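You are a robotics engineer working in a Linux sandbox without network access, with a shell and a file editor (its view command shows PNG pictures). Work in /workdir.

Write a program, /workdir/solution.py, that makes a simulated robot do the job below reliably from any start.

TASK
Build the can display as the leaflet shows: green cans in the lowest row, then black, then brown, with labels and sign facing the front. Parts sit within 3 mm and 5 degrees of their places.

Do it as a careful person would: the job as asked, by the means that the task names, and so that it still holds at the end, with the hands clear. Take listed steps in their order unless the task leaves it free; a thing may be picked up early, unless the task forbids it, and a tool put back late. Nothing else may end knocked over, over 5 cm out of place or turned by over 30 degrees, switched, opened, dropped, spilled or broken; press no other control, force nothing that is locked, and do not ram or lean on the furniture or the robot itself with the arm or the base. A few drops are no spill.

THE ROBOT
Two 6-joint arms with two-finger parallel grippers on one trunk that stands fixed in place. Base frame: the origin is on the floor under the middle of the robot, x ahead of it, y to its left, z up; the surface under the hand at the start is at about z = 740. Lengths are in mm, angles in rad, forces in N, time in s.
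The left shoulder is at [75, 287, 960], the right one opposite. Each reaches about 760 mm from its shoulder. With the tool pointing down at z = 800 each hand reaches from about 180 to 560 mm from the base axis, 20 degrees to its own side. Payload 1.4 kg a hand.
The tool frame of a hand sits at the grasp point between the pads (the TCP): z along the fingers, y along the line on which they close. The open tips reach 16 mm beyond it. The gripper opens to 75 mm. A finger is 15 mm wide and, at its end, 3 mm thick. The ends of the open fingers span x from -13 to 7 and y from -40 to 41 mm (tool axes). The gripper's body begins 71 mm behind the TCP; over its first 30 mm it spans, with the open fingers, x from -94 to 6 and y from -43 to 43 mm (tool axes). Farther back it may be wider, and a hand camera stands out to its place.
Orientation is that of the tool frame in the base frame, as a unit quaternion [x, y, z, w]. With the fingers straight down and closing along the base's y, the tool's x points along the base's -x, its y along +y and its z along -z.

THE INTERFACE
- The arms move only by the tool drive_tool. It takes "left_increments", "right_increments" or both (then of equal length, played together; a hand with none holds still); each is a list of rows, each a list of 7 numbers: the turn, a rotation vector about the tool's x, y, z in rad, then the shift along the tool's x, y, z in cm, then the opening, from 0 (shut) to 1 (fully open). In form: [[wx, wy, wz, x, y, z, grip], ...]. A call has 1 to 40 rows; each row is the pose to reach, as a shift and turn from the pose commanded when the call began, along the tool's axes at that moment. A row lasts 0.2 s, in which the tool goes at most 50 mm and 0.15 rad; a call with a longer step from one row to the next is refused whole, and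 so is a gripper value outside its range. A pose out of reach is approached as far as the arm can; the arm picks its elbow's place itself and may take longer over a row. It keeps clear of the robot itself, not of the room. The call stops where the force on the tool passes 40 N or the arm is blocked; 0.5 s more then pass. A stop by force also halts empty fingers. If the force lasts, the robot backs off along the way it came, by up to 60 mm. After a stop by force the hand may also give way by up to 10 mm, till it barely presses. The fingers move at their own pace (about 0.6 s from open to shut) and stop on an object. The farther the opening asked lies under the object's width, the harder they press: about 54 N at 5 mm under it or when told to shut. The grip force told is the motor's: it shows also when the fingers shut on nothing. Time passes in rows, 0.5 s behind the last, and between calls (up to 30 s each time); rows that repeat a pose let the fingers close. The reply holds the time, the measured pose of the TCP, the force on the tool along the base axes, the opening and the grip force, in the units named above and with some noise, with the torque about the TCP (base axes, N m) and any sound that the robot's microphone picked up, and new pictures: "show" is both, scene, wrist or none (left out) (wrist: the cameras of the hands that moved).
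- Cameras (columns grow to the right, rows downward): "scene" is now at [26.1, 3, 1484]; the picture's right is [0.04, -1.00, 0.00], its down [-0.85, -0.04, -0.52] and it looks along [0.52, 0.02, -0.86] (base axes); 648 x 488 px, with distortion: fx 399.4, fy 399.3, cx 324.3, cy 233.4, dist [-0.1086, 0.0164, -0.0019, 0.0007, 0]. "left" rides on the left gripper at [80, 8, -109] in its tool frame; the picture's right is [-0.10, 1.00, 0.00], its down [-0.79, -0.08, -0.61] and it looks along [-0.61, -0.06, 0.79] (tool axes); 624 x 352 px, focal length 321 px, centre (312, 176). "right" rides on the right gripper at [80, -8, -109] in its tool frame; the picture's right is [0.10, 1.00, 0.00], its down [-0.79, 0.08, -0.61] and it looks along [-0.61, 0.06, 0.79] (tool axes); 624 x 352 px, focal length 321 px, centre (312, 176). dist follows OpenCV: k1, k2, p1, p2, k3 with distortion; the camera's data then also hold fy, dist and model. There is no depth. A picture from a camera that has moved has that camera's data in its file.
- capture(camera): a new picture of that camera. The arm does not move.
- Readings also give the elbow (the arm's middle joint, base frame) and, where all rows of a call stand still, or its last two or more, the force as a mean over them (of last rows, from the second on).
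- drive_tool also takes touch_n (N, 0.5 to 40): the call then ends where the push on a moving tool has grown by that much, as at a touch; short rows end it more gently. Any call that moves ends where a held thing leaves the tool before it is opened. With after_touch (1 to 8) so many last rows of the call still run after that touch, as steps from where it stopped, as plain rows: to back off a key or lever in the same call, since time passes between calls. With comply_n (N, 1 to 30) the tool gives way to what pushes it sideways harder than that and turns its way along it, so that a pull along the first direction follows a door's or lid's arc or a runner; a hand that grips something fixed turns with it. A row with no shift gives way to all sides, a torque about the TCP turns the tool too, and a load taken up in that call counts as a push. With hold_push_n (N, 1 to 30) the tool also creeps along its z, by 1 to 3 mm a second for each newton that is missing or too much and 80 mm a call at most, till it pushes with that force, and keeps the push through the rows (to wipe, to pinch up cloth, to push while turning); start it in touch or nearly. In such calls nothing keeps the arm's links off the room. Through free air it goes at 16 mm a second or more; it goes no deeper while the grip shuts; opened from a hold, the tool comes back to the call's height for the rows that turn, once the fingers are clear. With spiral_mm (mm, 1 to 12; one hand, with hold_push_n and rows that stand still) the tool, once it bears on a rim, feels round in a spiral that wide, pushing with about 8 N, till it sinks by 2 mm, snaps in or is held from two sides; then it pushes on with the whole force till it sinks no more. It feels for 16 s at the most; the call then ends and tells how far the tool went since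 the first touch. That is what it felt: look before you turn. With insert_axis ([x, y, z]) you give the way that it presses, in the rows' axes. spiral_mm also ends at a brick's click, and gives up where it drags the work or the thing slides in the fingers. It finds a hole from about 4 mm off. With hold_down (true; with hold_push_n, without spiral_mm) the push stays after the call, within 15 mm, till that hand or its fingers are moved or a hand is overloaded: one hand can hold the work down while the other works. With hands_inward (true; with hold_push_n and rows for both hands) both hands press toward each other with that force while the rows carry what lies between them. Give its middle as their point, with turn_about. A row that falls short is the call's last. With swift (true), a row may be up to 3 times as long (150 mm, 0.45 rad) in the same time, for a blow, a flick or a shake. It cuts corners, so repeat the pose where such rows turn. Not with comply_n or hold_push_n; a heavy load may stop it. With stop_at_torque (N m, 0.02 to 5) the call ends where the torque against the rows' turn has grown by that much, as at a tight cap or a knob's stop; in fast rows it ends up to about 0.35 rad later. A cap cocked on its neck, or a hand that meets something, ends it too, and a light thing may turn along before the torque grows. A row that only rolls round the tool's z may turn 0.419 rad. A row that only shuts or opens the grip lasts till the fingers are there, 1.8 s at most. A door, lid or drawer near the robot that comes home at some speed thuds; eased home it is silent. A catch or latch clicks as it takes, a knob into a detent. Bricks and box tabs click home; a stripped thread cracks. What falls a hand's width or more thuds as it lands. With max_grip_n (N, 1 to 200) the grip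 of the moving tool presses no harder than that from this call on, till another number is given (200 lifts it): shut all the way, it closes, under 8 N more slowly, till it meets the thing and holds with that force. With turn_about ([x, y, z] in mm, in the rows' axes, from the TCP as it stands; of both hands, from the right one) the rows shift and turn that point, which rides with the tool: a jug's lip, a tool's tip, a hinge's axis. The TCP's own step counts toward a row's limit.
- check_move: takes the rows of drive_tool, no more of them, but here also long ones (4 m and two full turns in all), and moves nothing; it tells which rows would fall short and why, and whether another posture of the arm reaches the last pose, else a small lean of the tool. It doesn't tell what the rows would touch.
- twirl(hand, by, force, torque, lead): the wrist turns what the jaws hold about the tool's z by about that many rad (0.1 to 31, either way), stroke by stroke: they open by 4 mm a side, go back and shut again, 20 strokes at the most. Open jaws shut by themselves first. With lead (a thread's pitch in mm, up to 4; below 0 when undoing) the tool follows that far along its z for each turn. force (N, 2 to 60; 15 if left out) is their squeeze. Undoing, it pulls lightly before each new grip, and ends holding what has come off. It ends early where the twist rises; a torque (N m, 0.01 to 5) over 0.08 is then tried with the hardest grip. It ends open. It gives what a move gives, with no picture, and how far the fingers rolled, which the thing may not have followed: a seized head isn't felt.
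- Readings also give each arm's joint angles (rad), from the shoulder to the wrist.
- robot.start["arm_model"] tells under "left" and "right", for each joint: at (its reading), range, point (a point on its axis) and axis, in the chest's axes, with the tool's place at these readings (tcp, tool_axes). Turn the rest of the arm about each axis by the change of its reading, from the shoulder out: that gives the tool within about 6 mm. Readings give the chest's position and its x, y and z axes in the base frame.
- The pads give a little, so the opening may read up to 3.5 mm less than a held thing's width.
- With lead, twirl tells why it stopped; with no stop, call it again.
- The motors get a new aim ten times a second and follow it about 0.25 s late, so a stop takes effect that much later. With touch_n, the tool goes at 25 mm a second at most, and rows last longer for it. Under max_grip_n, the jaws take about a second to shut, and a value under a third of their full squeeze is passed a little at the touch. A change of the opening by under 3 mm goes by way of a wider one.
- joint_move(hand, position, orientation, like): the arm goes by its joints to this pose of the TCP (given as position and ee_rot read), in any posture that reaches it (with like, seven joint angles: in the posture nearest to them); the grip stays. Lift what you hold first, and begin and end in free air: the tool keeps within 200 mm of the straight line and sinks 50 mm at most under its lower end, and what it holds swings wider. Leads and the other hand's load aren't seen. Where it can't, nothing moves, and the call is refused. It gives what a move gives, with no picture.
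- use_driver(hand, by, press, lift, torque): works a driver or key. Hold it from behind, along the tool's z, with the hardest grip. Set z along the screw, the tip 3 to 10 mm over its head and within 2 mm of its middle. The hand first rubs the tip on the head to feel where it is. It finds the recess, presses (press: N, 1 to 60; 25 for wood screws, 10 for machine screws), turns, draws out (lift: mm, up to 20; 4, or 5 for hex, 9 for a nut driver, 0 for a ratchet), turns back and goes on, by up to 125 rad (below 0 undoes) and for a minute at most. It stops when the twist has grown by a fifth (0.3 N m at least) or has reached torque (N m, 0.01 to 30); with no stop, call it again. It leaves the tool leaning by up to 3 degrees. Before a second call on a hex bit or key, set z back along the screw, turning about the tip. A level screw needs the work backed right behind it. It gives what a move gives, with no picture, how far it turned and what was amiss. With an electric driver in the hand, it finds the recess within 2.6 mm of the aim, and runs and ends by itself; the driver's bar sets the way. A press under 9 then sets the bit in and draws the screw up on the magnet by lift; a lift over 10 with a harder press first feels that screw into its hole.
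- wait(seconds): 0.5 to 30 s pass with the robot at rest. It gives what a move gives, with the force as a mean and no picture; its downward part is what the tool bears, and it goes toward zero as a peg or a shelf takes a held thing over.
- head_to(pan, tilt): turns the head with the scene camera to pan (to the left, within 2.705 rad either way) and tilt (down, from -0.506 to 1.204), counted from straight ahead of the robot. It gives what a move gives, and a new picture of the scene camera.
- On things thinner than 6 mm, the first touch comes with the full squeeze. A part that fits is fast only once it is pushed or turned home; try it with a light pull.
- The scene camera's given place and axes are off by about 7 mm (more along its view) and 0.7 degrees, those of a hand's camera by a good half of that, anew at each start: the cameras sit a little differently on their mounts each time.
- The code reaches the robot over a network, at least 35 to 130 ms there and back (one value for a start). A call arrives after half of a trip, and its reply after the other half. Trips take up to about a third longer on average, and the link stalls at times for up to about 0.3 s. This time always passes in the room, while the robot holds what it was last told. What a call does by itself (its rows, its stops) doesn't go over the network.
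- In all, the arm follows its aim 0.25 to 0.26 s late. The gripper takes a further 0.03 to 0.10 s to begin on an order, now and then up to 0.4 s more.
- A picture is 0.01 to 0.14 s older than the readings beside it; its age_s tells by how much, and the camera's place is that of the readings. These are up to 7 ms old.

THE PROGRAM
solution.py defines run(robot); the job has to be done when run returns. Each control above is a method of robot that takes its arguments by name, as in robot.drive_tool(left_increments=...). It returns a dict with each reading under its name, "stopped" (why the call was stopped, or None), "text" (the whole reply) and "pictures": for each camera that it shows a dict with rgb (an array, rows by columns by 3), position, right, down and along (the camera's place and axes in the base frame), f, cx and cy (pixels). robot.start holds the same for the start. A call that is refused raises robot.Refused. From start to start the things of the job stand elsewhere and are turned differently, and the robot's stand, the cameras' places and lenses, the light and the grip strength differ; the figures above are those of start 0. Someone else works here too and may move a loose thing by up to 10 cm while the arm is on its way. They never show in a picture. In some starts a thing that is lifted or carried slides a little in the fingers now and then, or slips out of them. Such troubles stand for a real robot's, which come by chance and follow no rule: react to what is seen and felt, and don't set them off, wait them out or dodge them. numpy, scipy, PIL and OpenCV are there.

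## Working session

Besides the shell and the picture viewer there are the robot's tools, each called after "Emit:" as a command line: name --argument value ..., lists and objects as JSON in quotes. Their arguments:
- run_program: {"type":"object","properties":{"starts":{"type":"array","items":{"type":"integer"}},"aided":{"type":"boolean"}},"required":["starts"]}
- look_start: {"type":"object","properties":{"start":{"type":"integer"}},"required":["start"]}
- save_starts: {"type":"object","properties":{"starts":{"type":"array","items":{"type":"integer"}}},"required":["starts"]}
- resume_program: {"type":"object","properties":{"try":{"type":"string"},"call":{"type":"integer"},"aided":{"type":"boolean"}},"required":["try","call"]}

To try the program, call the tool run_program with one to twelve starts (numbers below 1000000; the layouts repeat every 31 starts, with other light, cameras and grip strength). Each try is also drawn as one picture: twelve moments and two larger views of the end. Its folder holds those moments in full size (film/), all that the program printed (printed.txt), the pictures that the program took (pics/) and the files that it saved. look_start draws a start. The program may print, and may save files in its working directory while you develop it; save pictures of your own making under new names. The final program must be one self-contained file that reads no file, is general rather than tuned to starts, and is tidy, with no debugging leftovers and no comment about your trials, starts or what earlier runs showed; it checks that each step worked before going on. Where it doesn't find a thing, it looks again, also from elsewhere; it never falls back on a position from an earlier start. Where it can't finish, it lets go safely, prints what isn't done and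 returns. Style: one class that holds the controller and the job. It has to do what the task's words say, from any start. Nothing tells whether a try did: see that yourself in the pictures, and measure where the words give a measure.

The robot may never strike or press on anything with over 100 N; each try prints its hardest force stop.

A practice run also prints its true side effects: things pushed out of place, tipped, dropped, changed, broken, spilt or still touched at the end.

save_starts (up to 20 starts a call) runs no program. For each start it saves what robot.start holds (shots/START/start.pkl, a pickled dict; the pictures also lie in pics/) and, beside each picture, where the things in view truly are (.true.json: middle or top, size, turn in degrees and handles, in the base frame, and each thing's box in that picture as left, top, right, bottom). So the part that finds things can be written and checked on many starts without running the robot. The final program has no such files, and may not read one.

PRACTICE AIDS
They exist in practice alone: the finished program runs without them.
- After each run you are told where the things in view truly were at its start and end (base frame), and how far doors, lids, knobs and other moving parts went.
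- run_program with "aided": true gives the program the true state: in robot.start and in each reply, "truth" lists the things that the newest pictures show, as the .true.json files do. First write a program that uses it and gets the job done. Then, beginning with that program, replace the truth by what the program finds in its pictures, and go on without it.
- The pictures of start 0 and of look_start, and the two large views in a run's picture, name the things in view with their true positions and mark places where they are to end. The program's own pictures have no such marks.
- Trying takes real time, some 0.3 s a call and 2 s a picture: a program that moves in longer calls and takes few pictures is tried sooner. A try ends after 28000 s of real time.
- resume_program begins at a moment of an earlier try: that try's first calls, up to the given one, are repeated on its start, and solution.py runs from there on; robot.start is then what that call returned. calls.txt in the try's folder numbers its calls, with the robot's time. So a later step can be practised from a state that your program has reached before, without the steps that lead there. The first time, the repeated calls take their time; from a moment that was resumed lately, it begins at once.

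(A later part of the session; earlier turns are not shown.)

```bash
cd /workdir; cat src/f_move.py; cat src/g_plan.py
```

```text
    # ---- moving an arm

    def joints_for(self, hand, tools):
        """The true joint angles for these poses of the tool, and how far (rad) they keep from the limits."""
        errors = self.errors(hand)
        joints, elbow = solve_arm(hand.arm, inverse(self.root(hand)) @ tools @ inverse(nudge(errors[SLACK])))
        return joints, np.minimum(self.leeway(hand, joints), elbow - EASY_BEND)

    def leeway(self, hand, joints):
        read = joints - (error_terms(hand.arm, joints, 0.0) * self.errors(hand)[ERRORS]).sum(axis=-2)
        return np.minimum(read - hand.arm.limits[:, 0], hand.arm.limits[:, 1] - read).min(axis=-1) - 0.05

    def load_lag(self, hand, joints, wrench=None):
        """How far the joints give way under what the hand holds and under a force and moment on it."""
        frames, load = link_frames(hand.arm, joints), np.zeros_like(joints)
        if wrench is not None:
            load += torques(hand.arm, frames, 6, NONE, wrench[..., None, :3])
            load += (joint_axes(hand.arm, frames)[0] * wrench[..., None, 3:]).sum(axis=-1)
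        if hand.held is not None:
            shape = hand.held.shape
            load += torques(hand.arm, frames, 6, apply(hand.held.pose, shape.middle), -9.81 * shape.kg * EZ)
        return load / STIFFNESS

    def aims_for(self, hand, path, wrench=None):
        """The commands under which the joints truly take this path, against friction and load.

        A joint is led by its friction while it moves. Till then it is left in the middle of its dead band.
        """
        give = self.load_lag(hand, path, wrench)
        last, hand.way, ways = self.true_joints(hand), np.full(6, STILL), []
        for joints in path - give + self.load_lag(hand, path):
            moves = np.abs(joints - last) > 0.002
            hand.way, last = np.where(moves, joints > last, hand.way), np.where(moves, joints, last)
            ways.append(hand.way)
        lag, read = np.vstack([hand.lags, hand.lags.mean(axis=0)])[np.array(ways), range(6)] + give, path
        for _ in range(2):
            read = path - (error_terms(hand.arm, read, lag) * self.errors(hand)[ERRORS]).sum(axis=-2)
        return read - lag

    def drive(self, hand, aims, grips=None):
        """Plays joint commands as rows of drive_tool."""
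        rows, last, grip = [], hand.aim, hand.grip
        for aim, next_grip in zip(aims, grips or [hand.grip] * len(aims)):
            aim = np.clip(aim, hand.arm.limits[:, 0] + 0.005, hand.arm.limits[:, 1] - 0.005)
            step = offset(told_tool(hand.arm, last), told_tool(hand.arm, aim))
            count = int(max(norm(step[:3]) / 47, norm(step[3:]) / 0.142)) + 1
            rows += [(last + (aim - last) * (i + 1) / count, grip if i + 1 < count else next_grip) for i in range(count)]
            last, grip = aim, next_grip
        for first in range(0, len(rows), 40):
            chunk, increments = rows[first:first + 40], []
            for aim, grip in chunk:
                step = offset(hand.command, told_tool(hand.arm, aim))
                increments.append([float(value) for value in (*step[3:], *step[:3] / 10, grip / FULL_OPENING)])
            reply = self.robot.drive_tool(**{hand.name + '_increments': increments})
            hand.aim, hand.grip = chunk[-1]
            hand.command = told_tool(hand.arm, hand.aim)
            self.take_readings(reply)
            if reply.get('stopped'):
                for each in self.hands:
                    self.regain_command(each, reply)
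                raise RuntimeError(f"the {hand.name} arm stopped: {reply['stopped']}")
            if 'out of reach' in reply['text']:
                self.shyness += 6
                self.regain_command(hand, reply)
                raise RuntimeError(f'the {hand.name} arm fell short')

    def regain_command(self, hand, reply):
        """After a call that ended early the commanded pose is unknown, so a known one is set by joint_move."""
        for away in (0, 10, 25):
            tool = shift(away, 0, away) @ told_tool(hand.arm, hand.joints)
            with suppress(self.robot.Refused):
                moved = self.robot.joint_move(hand=hand.name, position=tool[:3, 3].tolist(),
                                              orientation=Rotation.from_matrix(tool[:3, :3]).as_quat().tolist(),
                                              like=list(reply[hand.name + '_joint angles']))
                hand.aim, hand.command = solve_arm(hand.arm, shift(*-hand.arm.root) @ tool)[0], tool
                self.take_readings(moved)
                if not moved.get('stopped'):
                    return
        hand.aim, hand.command = hand.joints, told_tool(hand.arm, hand.joints)

    def follow(self, hand, path, free=True):
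        """Takes the joints along a path, the slow wrist ahead, and lets them come to rest.

        In free air, their lag then tells their friction.
        """
        aims = self.aims_for(hand, np.array(path))
        aims[:-1, 3:] += WRIST_LEAD * np.diff(path, axis=0)[:, 3:]
        moved = np.flatnonzero(hand.way != STILL)
        ways, rest = (hand.way[moved], moved), aims[-1].copy()
        rest[moved] += (hand.lags - hand.lags.mean(axis=0))[ways]
        self.drive(hand, [*aims, *[aims[-1]] * 3, rest])
        if free:
            lag = (hand.joints - aims[-1] - self.load_lag(hand, hand.joints))[moved]
            surprise = np.clip(lag, FRICTION_LAG[ways] - 0.035, FRICTION_LAG[ways] + 0.035) - hand.lags[ways]
            hand.lags[:, moved] += 0.2 * surprise
            hand.lags[ways] += 0.45 * surprise

    def glide(self, hand, tools, step=8.0, free=True):
        """Takes the tool straight from pose to pose, so many mm in a row."""
        way = [self.where(hand)]
        for tool in tools:
            way += between(way[-1], tool, step, step / 130)
        joints, leeway = self.joints_for(hand, np.array(way[1:]))
        if leeway.min() < -0.25:
            raise RuntimeError(f'the {hand.name} arm cannot reach that far')
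        self.follow(hand, joints, free)

    def line_up(self, hand, tool, toe, weights, height=0.0):
        """Brings the tool this high over a pose, so that the shoulder joint alone would lower it through that pose.

        The joints stick and slip, so each correction moves as few of them as will do. Gives the
        joints at the pose, and how far the shoulder joint turns for a mm of descent.
        """
        for attempt in range(9):
            now = self.true_joints(hand)
            tools = self.links(hand, now + np.vstack([np.zeros(6), np.eye(6) / 1000]))[:, 6] @ toe
            miss, *moved = (weights * offset(tool @ toe, t) for t in tools)
            rates, sink = 1000 * (np.array(moved) - miss).T, np.eye(6)[SHOULDER] / 1000 / (tools[0] - tools[1 + SHOULDER])[Z, 3]
            options = []
            for used in product(*[(1,) if joint == SHOULDER else (0, 1) for joint in range(6)]):
                step = -np.linalg.lstsq(rates * used, miss, rcond=None)[0] * used
                scatter = np.delete(rates, Z, axis=0) * used * SCATTER
                options.append((((miss + rates @ step) ** 2).sum() + (scatter ** 2).sum() + 0.1 * sum(used), step))
            step = min(options, key=lambda option: option[0])[1]
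            left = step[SHOULDER] / sink[SHOULDER]
            if abs(left - height) > 4 and attempt < 6:
                path = np.linspace(now, self.joints_for(hand, tool)[0] - height * sink, int(abs(left - height) / 6) + 3)[1:]
            elif np.count_nonzero(step) > 1 and attempt < 8:
                step = np.sign(step) * np.maximum(np.abs(step), 0.0021)
                path = [now + step * (np.arange(6) != SHOULDER)]
            else:
                return now + left * sink, sink
            self.follow(hand, path)

    def press(self, hand, stops, pushes, toe):
        """Moves slowly from posture to posture, while the point toe of the tool comes to push with these forces."""
        stops, pushes = np.vstack([self.true_joints(hand), stops]), np.vstack([NONE, pushes])
        marks = self.marks(hand, stops)
        rows = np.maximum(norm(np.diff(marks, axis=0)).max(axis=1) / 3.5, norm(np.diff(pushes, axis=0)) / 0.35).astype(int) + 1
        path, forces = (np.vstack([[*np.linspace(a, b, count + 1)[1:], b, b] for a, b, count in zip(ends, ends[1:], rows)])
                        for ends in (stops, -pushes))
        moments = np.cross(self.links(hand, path)[:, 6, :3, :3] @ toe, forces)
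        self.drive(hand, self.aims_for(hand, path, np.c_[forces, moments]))

    def set_grip(self, hand, opening):
        """Moves the fingers, after taking the strain out of the joints."""
        if abs(opening - hand.grip) > 0.5:
            self.drive(hand, [hand.joints] * 3, [hand.grip, opening, opening])

    # ---- finding a way

    def obstacles(self, *without):
        """All solids but the table, the parts in a hand and those named."""
        skip = {part.number for part in (*without, *(hand.held for hand in self.hands)) if part is not None}
        trunk = solids_of(TRUNK + np.outer((-1, 1), (self.shyness,) * 3), shift())
        return self.in_room(self.room.solids + self.room.rest) + trunk + self.solids(
            [part for part in self.parts if part.number not in skip and not part.lost])

    def clearance(self, hand, joints, solids, apart=45.0):
        """How far the arm and what it holds keep from the table, the solids and the other arm."""
        frames = self.links(hand, joints)
        centres, radii = arm_balls(frames, hand.opening)
        if hand.held is not None:
            hull = apply(hand.held.pose, hand.held.shape.hull)
            centres = np.concatenate([centres, apply(frames[:, 6], hull)], axis=1)
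            radii = np.concatenate([radii, np.zeros(len(hull))])
        gaps = np.minimum(distances(centres, solids), centres[..., Z] - TABLE)
        other = self.other(hand)
        middles, sizes = self.balls(other)
        middles, sizes = middles[FINGERS - 1::2], sizes[FINGERS - 1::2] + apart + self.shyness
        gaps = np.minimum(gaps, (norm(centres[:, :, None] - middles) - sizes).min(axis=2))
        return (gaps - radii).min(axis=1)

    def other(self, hand):
        return self.left if hand is self.right else self.right

    def route(self, hand, goal, solids):
        """A chain of postures to the goal: short, well clear of everything, and low under a load."""
        wanted = 24 + min(self.unsureness(hand), 20)
        ends = np.array([self.true_joints(hand), goal])
        tools = self.links(hand, np.linspace(*ends, 4))[:, 6]
        lifts = [shift(-back, 0, up) @ tools for up in (15, 40, 80, 130, 200) for back in (0, up / 2, up)]
        lifted, leeway = self.joints_for(hand, np.vstack(lifts))
        shares = self.random.uniform(-0.1, 1.1, (40, 1))
        strays = ends[0] + shares * (ends[1] - ends[0]) + self.random.normal((0, -0.15, 0, 0, 0, 0), 0.25, (40, 6))
        nodes = np.vstack([lifted[leeway > 0], strays[self.leeway(hand, strays) > 0]])
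        nodes = np.vstack([ends, nodes[self.clearance(hand, nodes, solids) > 8]])
        marks, end_gaps = self.marks(hand, nodes), self.clearance(hand, ends, solids)
        lengths = norm(marks[:, None] - marks).max(axis=2) + 100 * np.abs(nodes[:, None] - nodes).max(axis=2)
        high = 1 + np.maximum(marks[:, 0, Z] - TABLE - 100, 0) / (1000 if hand.held is None else 400)
        plain = lengths * (high[:, None] + high) / 2 + 40
        costs, tried = 1.5 * plain, np.zeros(plain.shape, bool)

        def cheapest(table):
            before, chain = dijkstra(table, indices=0, return_predecessors=True)[1], [1]
            while chain[0] > 0:
                chain.insert(0, before[chain[0]])
            return chain if chain[0] == 0 else []

        for _ in range(600):
            chain = cheapest(costs)
            untried = [(a, b) for a, b in zip(chain, chain[1:]) if not tried[a, b]]
            for a, b in untried:
                joints = np.linspace(nodes[a], nodes[b], int(lengths[a, b] / 16) + 3)
                gaps = self.clearance(hand, joints, solids)
                away = norm(self.marks(hand, joints)[:, None] - marks[:2]).max(axis=2)
                short = np.minimum((end_gaps + away / 4).min(axis=1), wanted) - gaps
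                passable = (gaps > np.minimum((end_gaps - 2 + away / 30).min(axis=1), 6)).all()
                costs[a, b] = costs[b, a] = passable * plain[a, b] * (1 + np.mean(np.maximum(short, 0) ** 2) / 10)
                tried[a, b] = tried[b, a] = True
                if not passable:
                    break
            if not untried:
                break
        chain = cheapest(costs * tried)
        if not chain:
            raise RuntimeError(f'no clear way for the {hand.name} arm')
        return nodes[chain]

    def unsureness(self, hand):
        return np.sqrt(np.trace(self.doubt(self.room, hand)[:3, :3]))

    def marks(self, hand, joints):
        """Three points that ride with the tool, to measure how far apart postures are."""
        return apply(self.links(hand, joints)[:, 6], [(0, 0, 0), (90, 0, -110), (0, 90, 0)])

    def travel(self, hand, tool):
        """Takes the tool to a pose by a clear way, gently at each corner and where the way is tight."""
        solids, path = self.obstacles(), []
        goal, leeway = self.joints_for(hand, tool)
        if leeway < -0.25 or (hand.held is not None and self.clearance(hand, goal[None], solids)[0] < -12):
            raise RuntimeError(f'the {hand.name} arm cannot go there')
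        chain = self.route(hand, goal, solids)
        for a, b in zip(chain, chain[1:]):
            joints = np.linspace(a, b, 25)
            tools = self.links(hand, joints)[:, 6]
            steps = np.array([offset(*pair) for pair in zip(tools, tools[1:])])
            steps = np.maximum(norm(steps[:, :3]), 300 * norm(steps[:, 3:])) + 1e-6
            ramp = np.minimum(np.cumsum(steps), np.cumsum(steps[::-1])[::-1])
            pace = np.clip(self.clearance(hand, joints[1:], solids), 12, 36 if hand.held is None else 30)
            rows = np.append(0, np.cumsum(steps / np.minimum(pace, 6 + 3 * np.sqrt(ramp))))
            shares = np.interp(np.linspace(0, rows[-1], int(rows[-1]) + 2)[1:], rows, np.linspace(0, 1, 25))
            path += [a + (b - a) * share for share in shares]
        self.follow(hand, path)

    def park(self, hand):
        """Brings a hand out of the head's sight and the other arm's way."""
        tool = shift(240, 360 * hand.side, 1080) @ spin(Z, 0.3 * hand.side) @ spin(Y, -0.6) @ DOWN
        if norm(self.where(hand)[:3, 3] - tool[:3, 3]) > 60:
            self.travel(hand, tool)

    def viewpoints(self, hand, middle, apart=45.0):
        """Free poses of a hand from which its camera looks at a point, and its joints there."""
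        heading = np.arctan2(*(middle - hand.arm.root)[1::-1])
        sight = hand.mount[:3, :3] @ unit((0, -0.2, 1))
        tools = np.array([shift(*middle) @ spin(Z, heading + turn * RAD) @ spin(Y, -tilt * RAD) @ DOWN
                          @ shift(*-hand.mount[:3, 3] - far * sight)
                          for turn in range(-100, 101, 20) for tilt in range(-30, 50, 15) for far in (260, 330, 400)])
        joints, leeway = self.joints_for(hand, tools)
        usable = (leeway > 0.05) & (self.clearance(hand, joints, self.obstacles(), apart) > 30 + min(self.unsureness(hand), 25))
        return tools[usable], joints[usable]

    def peek(self, hand, points, normal=None, count=1):
        """Looks at some points through a hand's camera, from where it sees the most of them."""
        (tools, joints), solids = self.viewpoints(hand, points.mean(axis=0)), self.obstacles()
        merits, (centres, radii) = np.zeros(len(tools)), self.balls(self.other(hand))
        for i, camera in enumerate(tools @ hand.mount):
            eye = camera[:3, 3]
            shown = in_picture(hand.field, apply(inverse(camera), points))
            shown &= ~behind_solids(eye, points, solids, -1) & ~behind_balls(eye, points, centres, radii)
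            facing = 1.0 if normal is None else np.maximum(unit(eye - points) @ normal - 0.2, 0)
            merits[i] = np.mean(shown * facing / np.sqrt(norm(eye - points)))
        merits *= self.random.uniform(0.85, 1, len(tools)) / (1 + 0.15 * joints[:, 5] ** 2)
        view = None
        for _ in range(count if merits.any() else 0):
            away = norm(self.marks(hand, joints) - self.marks(hand, hand.joints[None])).max(axis=1)
            best = tools[np.argmax(merits / (1 + away / 1500))]
            self.travel(hand, best)
            view = self.look(hand)
            merits *= np.minimum(norm(tools[:, :3, :3] - best[:3, :3]).max(axis=1), 0.5)
        return view

    def take_post(self, hand, part):
        """Puts a hand where its camera will tell best how a part lies to the base."""
        t, field = self.where(part), Record(parent=hand, **vars(hand.field))
        others = [other for other in self.known(*STOCK) if other is not part and (other is self.base or other.place)]
        known = inverse(4 * self.doubt(self.base, part) + np.diag(spread(1, 0.5) ** 2))

        def information(camera, thing):
            where = self.where(thing)
            edges = self.visible_edges(field, camera, thing.shape, where, thing)
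            _, normals, rates = edge_pixels(field, edges, inverse(camera) @ where)
            rates = np.einsum('ni,nij->nj', normals, rates) @ adjoint(inverse(where) @ t)
            return rates.T @ rates / max(2, len(edges) / 30) * (len(edges) > 30)

        def error(tool):
            own, rest = (inverse(sum(information(tool @ hand.mount, thing) for thing in things) + np.diag(doubt ** -2))
                         for things, doubt in (([part], spread(50, 30)), (others, spread(3, 0.7))))
            return np.diag(inverse(inverse(own + rest) + known)) @ (1, 1, 1, 3000, 8000, 8000)

        tools, joints = self.viewpoints(hand, apply(t, part.shape.middle * (1, 1, 0.5)), 85.0)
        some = self.random.permutation(len(tools))[:50]
        if len(some):
            self.travel(hand, tools[min(some, key=lambda i: error(tools[i]) * (1 + 0.1 * joints[i, 5] ** 2))])

    # ---- planning: grasps, free spots and the base's way

    def loose(self, *kinds):
        return [part for part in self.of_kind(*kinds) if part.place is None and not part.lost]

    def grasp_costs(self, hand, part, t, among=None, solids=None, placing=False):
        """What each grasp of a part costs with the part at t; infinite if the hand cannot take it."""
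        grasps = GRASPS[part.shape.kind]
        costs = np.full(len(grasps.costs), np.inf)
        chosen = np.arange(len(costs)) if among is None else np.flatnonzero(np.isfinite(among))
        tools = t @ grasps.tools[chosen]
        if placing:
            carried = t @ np.array([[over_place(part.shape.kind)], [WAYS_IN[part.shape.kind].touch], [shift()]]) @ grasps.tools[chosen]
        else:
            carried = [shift(z=LIFT) @ tools]
        joints, leeway = self.joints_for(hand, np.array([tools, backed(tools, HOVER / 2), backed(tools), *carried]))
        leeway = leeway.min(axis=0) - part.shape.round * (np.abs(tools[:, Z, Y]) > 0.2)
        chosen, joints, leeway = chosen[leeway > 0.02], joints[:, leeway > 0.02], leeway[leeway > 0.02]
        if len(chosen):
            opened = np.minimum(grasps.openings, grasps.widths + 12) if placing else grasps.openings
            openings = np.array([opened] * 3 + [grasps.widths] * len(carried))
            centres, radii = arm_balls(self.links(hand, joints), openings[:, chosen])
            gaps = distances(centres, self.obstacles(part) if solids is None else solids)
            own = distances(centres[:3, :, FINGERS:], solids_of(part.shape.boxes, t, part.shape.round))
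            gaps[:3, :, FINGERS:] = np.minimum(gaps[:3, :, FINGERS:], own)
            gaps[..., FINGERS:] = np.minimum(gaps, centres[..., Z] - TABLE)[..., FINGERS:] - 3
            gaps = (gaps - radii).min(axis=(0, 2))
            strain = 0.12 / (leeway + 0.04) + 18 / np.maximum(gaps, 1) + 0.5 * np.abs(joints[0, :, 4] - np.pi / 2) ** 2
            whim = self.random.exponential(0.3 * self.setbacks, len(chosen))
            costs[chosen] = np.where(gaps > 1.5, grasps.costs[chosen] + strain + whim, np.inf)
        return costs

    def plan(self, part, goals, for_good):
        """The cheapest way to take a part straight to one of the goals: (cost, hand, grasp, goal)."""
        best = (np.inf, None, None, None)
        for hand in self.hands:
            here = self.grasp_costs(hand, part, self.where(part))
            if for_good:
                here[GRASPS[part.shape.kind].costs >= WEB_COST] = np.inf
            for goal in goals:
                total = here + self.grasp_costs(hand, part, goal, here, placing=for_good)
                if total.min() < best[0]:
                    best = (total.min(), hand, total.argmin(), goal)
        return best

    def free_spots(self, part, zone, lying=False):
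        """Poses where a part would rest clear of the others and of a zone. A panel stays in its groove or lies on the base."""
        here, count = self.where(part), 30000
        if self.in_groove(part):
            middle = apply(inverse(part.home), self.room.rest[0][0][:3, 3]) - part.shape.middle
            return np.array([self.where(self.room) @ part.home @ shift(middle[X] + x) for x in range(-70, 71, 10)])
        spots = spin(Z, self.random.uniform(-np.pi, np.pi, count))
        if part.shape.pale:
            spots[:, :3, 3] = apply(self.where(self.base), self.random.normal((0, 0, BASE_TOP + 4.5), (30, 30, 0), (count, 3)))
            spots, zone = spots @ spin(X, self.random.choice((-0.5, 0.5), count) * np.pi) @ shift(*-part.shape.middle), []
        else:
            spots[:, :3, 3] = self.random.uniform((240, -480, TABLE), (680, 560, TABLE), (count, 3))
            near = self.random.normal(0, (60, 40, 0.3), (count * 2 // 3, 3)) * self.random.uniform(0.2, 1.5, (count * 2 // 3, 1))
            spots[:len(near), :2, 3] = here[:2, 3] + near[:, :2]
            if not part.shape.round:
                spots[:len(near), :2, :2] = spin(Z, yaw_of(here) + near[:, 2])[:, :2, :2]
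        if lying:
            spots = spots @ shift(z=CAN_RADIUS) @ STANDING
        grid = FLOOR_PLAN + 10 * EZ
        others = self.solids([other for other in self.known(*STOCK) if other is not part and other is not self.base])
        space = np.min([distances(grid, others + self.in_room(self.room.rest)) - (26 if part.shape.round else 18),
                        distances(grid, zone) - 3, distances(grid, self.in_room(self.room.solids)) - 4,
                        apply(inverse(self.where(self.room)), grid)[..., X] - self.room.front - 8], axis=0)
        for point in part.shape.hull:
            spots = spots[space[cells_of(apply(spots, [point])[:, 0])] > 0]
        return spots

    def find_spot(self, part, zone, goals=None, lying=False):
        """A free spot that a part can be taken to, and from which it can go on to a goal if any are given."""
        grasps, start = GRASPS[part.shape.kind], self.where(part)
        here = [self.grasp_costs(hand, part, start) for hand in self.hands]
        there = [np.min([self.grasp_costs(hand, part, goal, placing=True) for goal in goals], axis=0) if goals
                 else np.zeros_like(grasps.costs) for hand in self.hands]
        slanting = np.abs(grasps.tools[:, Z, Z] + 0.7) < 0.1
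        there = np.where(slanting if lying or part.top < 0 else grasps.costs < WEB_COST, there, np.inf)
        if np.isinf(here).all() or np.isinf(there).all():
            return np.inf, None
        spots = self.free_spots(part, zone, lying)
        if lying:
            fingers = self.random.choice(grasps.tools[np.isfinite(here).any(axis=0), :3, Z], len(spots))
            spots = spots @ spin(Z, np.arctan2(-fingers[:, X], -fingers[:, Y]))
        moved = norm(spots[:, :3, 3] - start[:3, 3]) + (0 if part.shape.round else 60) * norm(spots[:, :3, X] - start[:3, X])
        reach = np.min([norm(spots[:, :2, 3] - hand.arm.root[:2]) for hand in self.hands], axis=0)
        effort = (moved + 3 * np.maximum(reach - 450, 0)) / 100
        order = np.argsort(effort + self.random.exponential(0.3, len(spots)))
        solids, found = self.obstacles(part), []
        for i in np.concatenate([order[:20], order[20:400:10], order[400::max(len(order) // (300 if part.fallen else 40), 1)]]):
            costs = [self.grasp_costs(hand, part, spots[i], np.minimum(a, b), solids) for hand, a, b in zip(self.hands, here, there)]
            total = np.min(np.add(here, costs)) + np.min(there + costs) + effort[i]
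            if np.isfinite(total):
                found.append((total, spots[i]))
            if len(found) == 8:
                break
        return min(found, key=lambda entry: entry[0], default=(np.inf, None))

    def in_zone(self, zone):
        return [part for part in self.loose('long row', 'short row', 'can')
                if distances(apply(self.where(part), part.shape.hull), zone).min() < 0]

    def plan_clearing(self, zone):
        """The moves, as (part, spot), that empty a zone, or None."""
        waiting, moves = self.in_zone(zone), []
        real = [(part, part.pose) for part in waiting]
        while waiting:
            found = ((part, self.find_spot(part, zone)[1]) for part in waiting)
            part, spot = next(((part, spot) for part, spot in found if spot is not None), (None, None))
            if part is None:
                break
            part.pose = spot
            waiting.remove(part)
            moves.append((part, spot))
        for part, t in real:
            part.pose = t
        return None if waiting else moves

    def zone_for(self, part):
        """The room that a hand needs to take a part that others hem in."""
        solids, best = self.obstacles(*self.loose('long row', 'short row', 'can')), (np.inf, None)
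        for hand in self.hands:
            costs = self.grasp_costs(hand, part, self.where(part), solids=solids)
            for grasp in np.argsort(costs)[:min(30, np.isfinite(costs).sum())]:
                tool = self.where(part) @ GRASPS[part.shape.kind].tools[grasp]
                zone = solids_of([((-45, -48, -70), (10, 48, TIP)), ((55, -30, -150), (118, 30, -88))], tool)
                best = min(best, (costs[grasp] + 5 * len(self.in_zone(zone)), zone), key=lambda entry: entry[0])
        return best[1]

    def base_ways(self, margin):
        """Ways, as lists of poses, on which the base can slide to its place and face the robot."""
        base = self.base
        fixed = self.obstacles(base, *self.of_kind('long row', 'short row'))
        start = self.where(base)
        (x0, y0), yaw = start[:2, 3], yaw_of(start)

        def gap(poses):
            return distances(apply(np.array(poses), base.shape.hull), fixed).min()

        def rightmost(x, yaws, least):
            return next((y for y in np.arange(BASE_SPOT[Y], 330, 3.0) if gap([flat(x, y, a) for a in yaws]) > least), None)

        near = max(BASE_SPOT[X], apply(self.where(self.room), (self.room.front, 100, TABLE))[X] + 122)
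        end, turn = rightmost(near, [FACING], 16), wrap(FACING - yaw)
        ways = []
        for turn in [turn] + [turn - np.sign(turn) * 2 * np.pi] * int(abs(turn) > 2.7):
            for x in near + np.array([0, 40, 80, 120]):
                y = rightmost(x, yaw + turn * np.linspace(0, 1, 25), margin)
                for first in ([], [(x0, y, yaw)], [(x, y0, yaw)]) if None not in (y, end) else ():
                    stops = np.array([(x0, y0, yaw), *first, (x, y, yaw), (x, y, yaw + turn), (near, end, yaw + turn)])
                    way = [flat(*stop) for a, b in zip(stops, stops[1:])
                           for stop in np.linspace(a, b, int(norm((b - a) * (1, 1, 170)) / 12 + 1.8))[1:]]
                    if way and gap(way) > min(gap([start]) - 2, margin - 3, 12):
                        ways.append(way)
                        break
        return ways, None if end is None else flat(near, end, FACING)

    def plan_stroke(self, way):
        """The hand and grasp that take the base farthest along a way, and how many poses that is."""
        base = self.base
        solids, best = self.obstacles(base) + solids_of(TRUNK[:1], shift(33 + self.shyness)), (-np.inf, None, None, 0)
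        for hand in self.hands:
            alive = worst = self.grasp_costs(hand, base, self.where(base), solids=solids)
            last = None
            for count, t in enumerate(way, 1):
                rolls = self.joints_for(hand, t @ GRASPS['base'].tools)[0][:, 5]
                alive = self.grasp_costs(hand, base, t, alive, solids)
                alive[(np.abs(rolls) > 1.85) | (np.abs(rolls - (rolls if last is None else last)) > 1)] = np.inf
                worst, last = np.maximum(worst, alive), rolls
                if np.isinf(worst).all():
                    break
                merit = count - 2 * worst.min() + 8 * (count == len(way))
                best = max(best, (merit, hand, worst.argmin(), count), key=lambda entry: entry[0])
        return best[1:]
```

```bash
cd /workdir; cat src/c_work.py; cat src/b_arm.py; cat dev/h.py dev/why.py dev/rp.py dev/s.sh
```

```text
# ------------------------------------------------------------------ where parts go and how they are taken

def make_places():
    """The places of the display in the base's frame, in the leaflet's order."""
    def place(name, kind, t, colour=None):
        return Record(name=name, kind=kind, pose=t, colour=colour, part=None, parent=None)

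    floor, rows = BASE_TOP - SLOT_DEPTH, list(zip(('lowest', 'middle', 'top'), ('long row', 'long row', 'short row'), STEPS))
    places = [place(f'{name} side', 'side', flat(x, 0, np.pi / 2, floor)) for name, x in (('left', -SLOT_X), ('right', SLOT_X))]
    places += [place(f'{name} shelf', kind, shift(0, y, floor + z)) for name, kind, (y, z) in rows]
    places.append(place('sign', 'sign', shift(0, POST_X, floor + POST_TOP - POST_NOTCH - SIGN_NOTCH)))
    for (name, kind, (y, z)), colour in list(zip(rows, ROW_COLOURS))[::-1]:
        places += [place(f'{colour} can {i + 1} of the {name} row', 'can', shift(x, y, floor + z + SHELF_TOP - WELL_DEPTH), colour)
                   for i, x in enumerate(WELLS[kind])]
    return places


def pinches(spots, headings, tilts, width, play, by_tips=False, best_tilt=0):
    """Rows of (tool pose, width, opening, cost). A spot is the TCP, or the lowest point of the tips, and a cost."""
    rows = []
    for (x, y, z, cost), heading, tilt in product(spots, headings, np.array(tilts) * RAD):
        z += (TIP * np.cos(tilt) + 5.5 * abs(np.sin(tilt))) * by_tips
        tool = shift(x, y, z) @ spin(Z, heading * RAD) @ spin(Y, -tilt) @ DOWN
        rows.append((tool, width, min(width + 2 * play, FULL_OPENING), cost + (8 if best_tilt else 2) * (tilt - best_tilt * RAD) ** 2))
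    return rows


def make_grasps(kind):
    if kind == 'base':
        rows = pinches([(x, y, BASE_TOP - PINCH_DEPTH, abs(y) / 100) for x in (-127.5, 127.5) for y in range(-80, 81, 40)],
                       (90, -90), (10, 20, 30, 40, 50), 15, 3.3, by_tips=True, best_tilt=40)
    elif kind == 'side':
        rows = pinches([(33, 0, 70, 0), (55, 0, 68, 0.7)], (0,), range(20, 66, 5), 9, 14)
        rows += pinches([(93, 0, 140, 3)], (0, 180), range(0, 50, 10), 9, 14)
        for face in (1, -1):
            across_post = pinches([(POST_X, face * z, -1, 3) for z in (115, 140)] + [(POST_X, face * 115, -3, 3.6)],
                                  (90, -90), range(-40, 41, 10), 24, 10, by_tips=True)
            rows += [(spin(X, face * np.pi / 2) @ tool, *rest) for tool, *rest in across_post]
    elif kind == 'sign':
        rows = pinches([(x, 0, 44, abs(x) / 25) for x in range(-80, 81, 20)], (0, 180), range(0, 56, 5), 5, 16)
    elif kind == 'can':
        rows = pinches([(0, 0, 38, 0), (0, 0, 46, 0.8)], range(0, 360, 10), range(0, 51, 10), 53, 11)
        rows += pinches([(0, 0, 32, WEB_COST)], range(0, 360, 15), (-115, -90, -70, -60, -50, -40, 70, 90, 115), 53, 11)
        by_ends = pinches([(0, CAN_TOP / 2, 4, 2 * WEB_COST)], (0, 180), (0,), CAN_TOP, 10)
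        rows += [(spin(Z, turn * RAD) @ STANDING @ tool, *rest) for turn in range(0, 360, 15) for tool, *rest in by_ends]
    else:
        wells = np.array(WELLS[kind])
        rows = pinches([(x, 0, 2.5, abs(x) / 25) for x in (0, 20, -20, 45, -45)], (0, 180), range(-20, 51, 10), 60, 8, by_tips=True)
        rows += pinches([(x, 0, SHELF_TOP - WELL_DEPTH - 1, WEB_COST) for x in (wells[1:] + wells[:-1]) / 2],
                        (90, -90), range(-10, 51, 10), wells[1] - wells[0] - 53.6, 10, by_tips=True)
    return Record(**{key: np.array(column) for key, column in zip(('tools', 'widths', 'openings', 'costs'), zip(*rows))})


WEB_COST, PINCH_DEPTH = 5.0, 12.0
PINCH_WEIGHTS = np.array([0.3, 0.9, 0.3, 20, 10, 20])
GRASPS = {kind: make_grasps(kind) for kind in SHAPES}
HOVER, LIFT = 48.0, 25.0


def backed(tools, far=HOVER):
    """The tool poses from which a grasp is approached: above it and behind it."""
    result = np.array(tools)
    result[..., :3, 3] += far * unit(EZ - result[..., :3, Z])
    return result


def way_in(kind):
    """How a part is worked into its place, which is the origin.

    It comes askew with its toe first, which finds the opening and leads the rest. A step is a pose
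    and a push at the toe. The first is where the part would touch the rim: it is lined up hovering
    over that, and dives a little farther. After each phase of steps the toe must be under a height.
    The weights tell how much each shift and turn matters at the touch.
    """
    def step(at, push=(0, 0, 0), roll=0, pitch=0):
        return shift(*at) @ about(toe, spin(Y, pitch * RAD) @ spin(X, roll * RAD)), push

    def phase(under, *steps):
        return Record(under=under, poses=np.array([t for t, _ in steps]), pushes=np.array([push for _, push in steps], float))

    if kind == 'side':
        toe, top, hover, dive, weights = (-105, 0, 0), SLOT_DEPTH, 10, 4, (0.3, 0.7, 1, 15, 25, 50)
        phases = [phase(top - 3, step((9, 2.3, top), (0, -1.0, 0), 12, -5), step((8, 0, top - 9), (0, -0.6, -0.5), 0, -5)),
                  phase(8.0, step((-1, 0, 3), (-1.0, 0, -0.5), 0, -5), step((-1, 0, 2), (-1.0, 0, -0.5), 0, -1),
                        step((0, 0, -1), (-0.3, 0, -1)))]
    elif kind == 'sign':
        toe, top, hover, dive, weights = (0, 0, 0), POST_NOTCH, 10, 5, (1, 0.5, 1, 15, 70, 80)
        phases = [phase(top + SIGN_NOTCH - 2, step((0, 1.5, top + SIGN_NOTCH), roll=12)),
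                  phase(top - 3, step((0, 2.5, top - 3), roll=12), step((0, 2.5, top - 3), (0, -1.0, -0.5), 12),
                        step((0, 0, top - 9), (0, -0.7, -1), 1)),
                  phase(4.5, step((0, 0, -1), (0, 0, -1)))]
    elif kind == 'can':
        toe, hover, dive, weights = (CAN_RADIUS, 0, 0), 9, 3, (0.5, 0.8, 1, 15, 15, 25)
        phases = [phase(3.5, step((-4, 0, 2), (0.8, 0, 0), pitch=8), step((1, 0, -2), (0.6, 0, -1)), step((0, 0, -2), (0, 0, -1)))]
    else:
        toe, hover, dive, weights = (0, 0, 0), 6, 7, (0.8, 1, 1, 15, 35, 115)
        phases = [phase(PEG_HEIGHT - 0.8, step((0, 0, PEG_HEIGHT))), phase(7.0, step((0, 0, 5), (0, 0, -0.7)), step((0, 0, -1), (0, 0, -1.5)))]
    return Record(toe=toe, hover=hover, dive=dive, weights=np.array(weights), phases=phases, touch=phases[0].poses[0])


WAYS_IN = {kind: way_in(kind) for kind in SHAPES}


def over_place(kind):
    """The pose of a part, seen from its place, at which its way in begins."""
    return shift(0, 0 if kind == 'side' else -14, 22) @ WAYS_IN[kind].touch


# ------------------------------------------------------------------ the arms

JOINTS = [0, 1, 3, 4, 5, 6]
JOINT_AXES = (Z, Y, Y, Y, X, Z)
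LINK_MASSES = ((1, (132, 0, 0), 1.4), (2, (126, 0, 0), 1.0), (3, (0, 0, -74), 0.45),
               (4, (0, 0, -35), 0.4), (6, (-40, 0, -90), 0.65))
STIFFNESS = np.array([80, 80, 80, 5, 5, 5]) * 1000.0
FRICTION_LAG = np.array([[9, 27, 22, 22, 15, 15], [-9, -19, -22, -20, -16, -15]]) / 1000
SCATTER = np.array([2.0, 0.0, 5.0, 3.0, 3.0, 2.5]) / 1000
SHOULDER, STILL = 1, 2
WRIST_LEAD = 0.8
LEAST_BEND, EASY_BEND = 0.12, 0.4
FULL_OPENING = 75.0
TIP = 15.5
DOWN = spin(Y, np.pi)

# Balls (x, y, z, radius) that fill a finger, with y counted from its pad, and the rest of a hand.
FINGER_BALLS = np.array([
    (4.5, 1, 14.5, 1), (-4.5, 1, 14.5, 1), (5, 2, 7, 2), (-3, 2, 7, 2), (-10, 2, 7, 2),
    (5, 2.5, -2, 2.5), (-6, 2.5, -2, 2.5), (-17, 2.5, -2, 2.5), (-21.5, 2, -8, 3), (5, 3.5, -14, 3.5),
    (-6, 3.5, -14, 3.5), (-16, 3.5, -14, 3.5), (-27, 3.5, -14, 3.5), (-34, 4, -22, 4.5), (2, 7, -32, 7),
    (-18, 7, -32, 7), (-42, 6, -31, 6), (-51, 7, -38, 7), (-60, 8, -45, 8), (-70, 10, -52, 10),
    (-2, 12, -57, 12), (-27, 12, -57, 12), (-54, 12, -57, 12), (-81, 12, -62, 12)])
PALM_BALLS = np.array(
    [(x, y, -86, 17) for x in (-9, -33, -56, -79) for y in (-33, -11, 11, 33)]
    + [(-45, 0, z, 36) for z in (-125, -165)]
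    + [(87, 0, -117, 25), (50, 0, -135, 12), (20, 0, -140, 12)])
FINGERS = 2 * len(FINGER_BALLS)


def arm_geometry(start, name):
    """The arm as a chain of plain turns and shifts, from the model that the robot tells."""
    model = start['arm_model'][name]
    at, limits, point, axis = (np.array(model[key], float)[JOINTS] for key in ('at', 'range', 'point', 'axis'))
    outward = np.cross(axis[1], EZ)
    outward *= np.sign(outward @ (point[1] - point[0]))
    heading = np.arctan2(outward[1], outward[0])
    plane = inverse(shift(*point[0]) @ spin(Z, heading))
    p, a = apply(plane, point), axis @ plane[:3, :3].T
    sign = np.sign([a[0, Z], a[1, Y], a[2, Y], a[3, Y], a[4, X], a[5, Z]])
    a = a * sign[:, None]
    pitch = [np.arctan2(-v[Z], v[X]) for v in (p[2] - p[1], p[3] - p[2], a[4])]
    angles = np.array([heading, *np.diff(pitch, prepend=0), -np.arcsin(a[5, Y]), at[5] * sign[5]])
    drop = (p[4] - p[3]) @ np.cross(a[4], EY)
    links = [shift(), shift(p[1, X], 0, p[1, Z]), shift(norm(p[2] - p[1])), shift(norm(p[3] - p[2])),
             shift(z=drop), shift(), shift()]
    arm = Record(root=point[0] + start['chest position'], sign=sign, zero=angles - at * sign,
                 limits=limits, links=links)
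    limits[2] = np.sort((np.maximum(limits[2] * sign[2] + arm.zero[2], LEAST_BEND) - arm.zero[2]) * sign[2])
    tool = pose(np.array(model['tcp']) - point[0], Rotation.from_matrix(np.transpose(model['tool_axes'])).as_matrix())
    links[6] = inverse(link_frames(arm, at)[5]) @ tool
    return arm


def link_frames(arm, joints):
    """The frames of the six links and of the tool, seen from the arm's root."""
    angles = joints * arm.sign + arm.zero
    frames, t = [], np.eye(4)
    for i, axis in enumerate(JOINT_AXES):
        t = t @ arm.links[i] @ spin(axis, angles[..., i])
        frames.append(t)
    return np.stack(frames + [t @ arm.links[6]], axis=-3)


def told_tool(arm, joints):
    """The pose of the tool that the robot reckons with for these joints."""
    return shift(*arm.root) @ link_frames(arm, joints)[6]


def solve_arm(arm, tool):
    """The joints that give these tool poses, and how far (rad) the elbow is from stretched."""
    wrist = tool @ inverse(arm.links[6])
    x, y, z = np.moveaxis(wrist[..., :3, 3], -1, 0)
    heading = np.arctan2(y, x)
    r = spin(Z, -heading) @ wrist
    pitch = np.arctan2(r[..., 0, 2], r[..., 2, 2])
    upper, fore, drop = arm.links[2][X, 3], arm.links[3][X, 3], arm.links[4][Z, 3]
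    out = np.hypot(x, y) - arm.links[1][X, 3] - drop * np.sin(pitch)
    up = z - arm.links[1][Z, 3] - drop * np.cos(pitch)
    elbow = np.arccos(np.clip((out ** 2 + up ** 2 - upper ** 2 - fore ** 2) / (2 * upper * fore), -1, 1))
    shoulder = -np.arctan2(up, out) - np.arctan2(fore * np.sin(elbow), upper + fore * np.cos(elbow))
    angles = np.stack([heading, shoulder, elbow, pitch - shoulder - elbow,
                       -np.arcsin(np.clip(r[..., 1, 2], -1, 1)), np.arctan2(r[..., 1, 0], r[..., 1, 1])], axis=-1)
    middle = arm.limits.mean(axis=1)
    return middle + wrap((angles - arm.zero) * arm.sign - middle), elbow


def joint_axes(arm, frames):
    """The directions of the six joint axes and a point on each."""
    axes = np.stack([frames[..., i, :3, axis] for i, axis in enumerate(JOINT_AXES)], axis=-2)
    return axes * arm.sign[:, None], frames[..., :6, :3, 3]


def torques(arm, frames, link, point, force):
    """The joint torques (N mm) of a force that acts on this point of a link."""
    axes, pivots = joint_axes(arm, frames)
    where = apply(frames[..., link, :, :], [point])
    return (axes * np.cross(where - pivots, force)).sum(axis=-1) * (np.arange(6) <= link)


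def error_terms(arm, joints, lag):
    """What a joint's true angle may differ by from its reading: a constant, flex, sag and play."""
    frames = link_frames(arm, joints)
    weight = sum(torques(arm, frames, link, point, -9.81 * kg * EZ) for link, point, kg in LINK_MASSES)
    lag = lag * np.ones_like(joints)
    return np.stack([np.ones_like(lag), lag, weight / 1000, np.tanh(lag / 0.01)], axis=-2)


def arm_balls(frames, opening):
    """Centres and radii of balls that fill the arm: the fingers first, the upper arm last."""
    hand = np.vstack([FINGER_BALLS, FINGER_BALLS * (1, -1, 1, 1), PALM_BALLS])
    groups = ((6, hand), (3, np.array([(20, 0, -70, 40), (0, 0, 0, 42)])),
              (2, np.array([(x, 0, 0, 42) for x in range(0, 250, 50)])),
              (1, np.array([(x, 0, 0, 45) for x in (150, 200)])))
    centres = np.concatenate([apply(frames[..., link, :, :], balls[:, :3]) for link, balls in groups], axis=-2)
    half = np.asarray(opening)[..., None, None] / 2 * frames[..., 6, None, :3, Y]
    centres[..., :FINGERS, :] += half * np.repeat([1, -1], FINGERS // 2)[:, None]
    return centres, np.concatenate([balls[:, 3] for _, balls in groups])
import glob,pickle,sys,time,cv2,numpy as np
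exec(''.join(open(f).read() for f in sorted(glob.glob('/workdir/src/*.py'))))
np.set_printoptions(precision=2,suppress=True,linewidth=200)
NAMES={'display base':'base','stepped side':'side','three-well shelf':'long row','two-well shelf':'short row','header sign':'sign'}
def truth_parts(T):
    return [(NAMES.get(t['name'],'can'),flat(*t['centre'][:2],t['yaw']*RAD,t['foot_top_z'][0]),t['name']) for t in T if t['name'] in NAMES or 'slim' in t['name']]
def compare(b,T):
    o=[]
    for p in b.parts:
        w=b.where(p); c=[t for k,t,n in truth_parts(T) if k==p.shape.kind]
        t=min(c,key=lambda t:norm(t[:3,3]-w[:3,3])); o.append('%s%d(%.0f,%.0f,%.0f)'%(p.shape.kind[:2],p.number,*(w-t)[:2,3],0 if p.shape.round else wrap(yaw_of(w)-yaw_of(t),np.pi)/RAD))
    return ' '.join(o)
def draw(b,v,s=1.5,parts=None):
    im=cv2.resize(np.clip(v.image*np.where(v.mask,1,.6)[...,None],0,255).astype(np.uint8)[:,:,::-1],None,fx=s,fy=s,interpolation=cv2.INTER_CUBIC); C=b.where(v); vars(v).pop('solids',None)
    for p in b.parts if parts is None else parts:
        if p.lost: continue
        t=b.where(p); e=b.visible_edges(v,C,p.shape,t,p); col=(0,255,0) if p.number in getattr(v,'seen',[]) else (0,0,255) if p.number in getattr(v,'missed',[]) else (255,0,255)
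        for u in project(v,apply(inverse(C)@t,e[:,0])): cv2.circle(im,tuple(np.round(((u+.5)*s-.5)*16).astype(int)),11,col,-1,cv2.LINE_AA,4)
    return im[::-1,::-1].copy() if v.parent is not None else im
def montage(ims,cols,out='/workdir/dev/a.png'):
    H=max(i.shape[0] for i in ims);W=max(i.shape[1] for i in ims); ims=[cv2.copyMakeBorder(i,0,H-i.shape[0],0,W-i.shape[1],0) for i in ims]
    while len(ims)%cols: ims.append(ims[0]*0)
    cv2.imwrite(out,np.vstack([np.hstack(ims[i:i+cols]) for i in range(0,len(ims),cols)]))
import zlib,os
class FakeCam:
    def capture(s,camera): return s.r
def load_look(run,n):
    z,cam,p,T=pickle.load(open('/workdir/runs/%s/look_%d.pkl'%(run,n),'rb')); b=DisplayBuilder.__new__(DisplayBuilder); vars(b).update(pickle.loads(zlib.decompress(z)))
    vars(b).setdefault('setbacks',0); vars(b).setdefault('shyness',0.)
    for q in b.parts: q.shape=SHAPES[q.shape.kind]; vars(q).setdefault('fallen',False); vars(q).setdefault('top',FREE); vars(q).setdefault('home',shift())
    p['rgb']=cv2.imdecode(p['rgb'],1); b.robot=FakeCam(); b.robot.r={'pictures':{cam:p}}
    return b,{'scene':b.head,'left':b.left,'right':b.right}[cam],T
exec(open('/workdir/dev/h.py').read())
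def load_snap(run,n):
    b=DisplayBuilder.__new__(DisplayBuilder); vars(b).update(pickle.load(open('/workdir/runs/%s/snap_%d.pkl'%(run,n),'rb')))
    for q in b.parts: q.shape=SHAPES[q.shape.kind]
    return b
if __name__=='__main__':
  for run,n in (('037_start9',492),('037_start7',488),('037_start1',390)):
    b=load_snap(run,n); p,=[q for q in b.parts if q.fallen and q.shape.round]; t=b.where(p); G=GRASPS['can']
    print(run,apply(t,p.shape.middle),t[:3,Z],'top',p.top,'base',b.where(b.base)[:3,3],'front',b.room.front)
    print([np.round(b.where(q)[:2,3]) for q in b.loose('can')])
    for h in b.hands:
        a=b.grasp_costs(h,p,t); f=b.grasp_costs(h,p,t,solids=[]); g=b.grasp_costs(h,p,t,solids=b.obstacles(*b.loose('can')))
        print(h.name,'ok',np.isfinite(a).sum(),'no solids',np.isfinite(f).sum(),'no cans',np.isfinite(g).sum(), sorted(set(np.round(180-np.array([tilt_of(x) for x in G.tools[np.isfinite(a)]])/RAD))))
    for lying in (False,True):
        t0=time.time(); r=b.find_spot(p,b.display_zone(),lying=lying); print(lying,r[0],len(b.free_spots(p,b.display_zone(),lying)),time.time()-t0)
    z=b.zone_for(p); print('zone',z and [q.number for q in b.in_zone(z)],p.number)
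exec(open('/workdir/dev/h.py').read())
def replay(run,n):
    b,cam,T=load_look(run,n); f0=b.fuse; t0=b.take_fit
    def fuse(viewer,thing,seen,info):
        before=b.relation(b.base,cam)[0] if cam is not b.head else None; e,r=b.relation(viewer,thing); d=offset(e,seen); S=r@b.covariance@r.T
        f0(viewer,thing,seen,info)
        m=offset(before,b.relation(b.base,cam)[0]) if before is not None else np.zeros(6)
        nis=d@info@np.linalg.solve(np.eye(6)+S@info,d)
        print('  ',getattr(thing,'name',None) or thing.shape.kind+str(thing.number),'innov',d[:3],d[3:]/RAD,'nis %.0f'%nis,'hand moved',m[:3],m[3:]/RAD)
    def take(v,th,fit): print('%.2f %.2f %.0f n%d'%(fit.share,fit.lead,fit.surprise,getattr(fit,'count',0)),end=''); t0(v,th,fit)
    b.fuse=fuse; b.take_fit=take; print(n,cam.name); v=b.look(cam); return b,v
if __name__=='__main__':
    for n in sys.argv[2:]: replay(sys.argv[1],int(n))
s () { sed 's/  */ /g; s/\.0,/,/g; s/\.0\]/]/g' runs/$1/log.txt | grep -v -E 'TEXT stops so far: [0-9]+, the hardest at [0-9]+ N$' | awk -v a=$2 -v b=$3 '{n=substr($1,2)+0} n>=a&&n<=b' | cut -c1-${4:-190}; }
```

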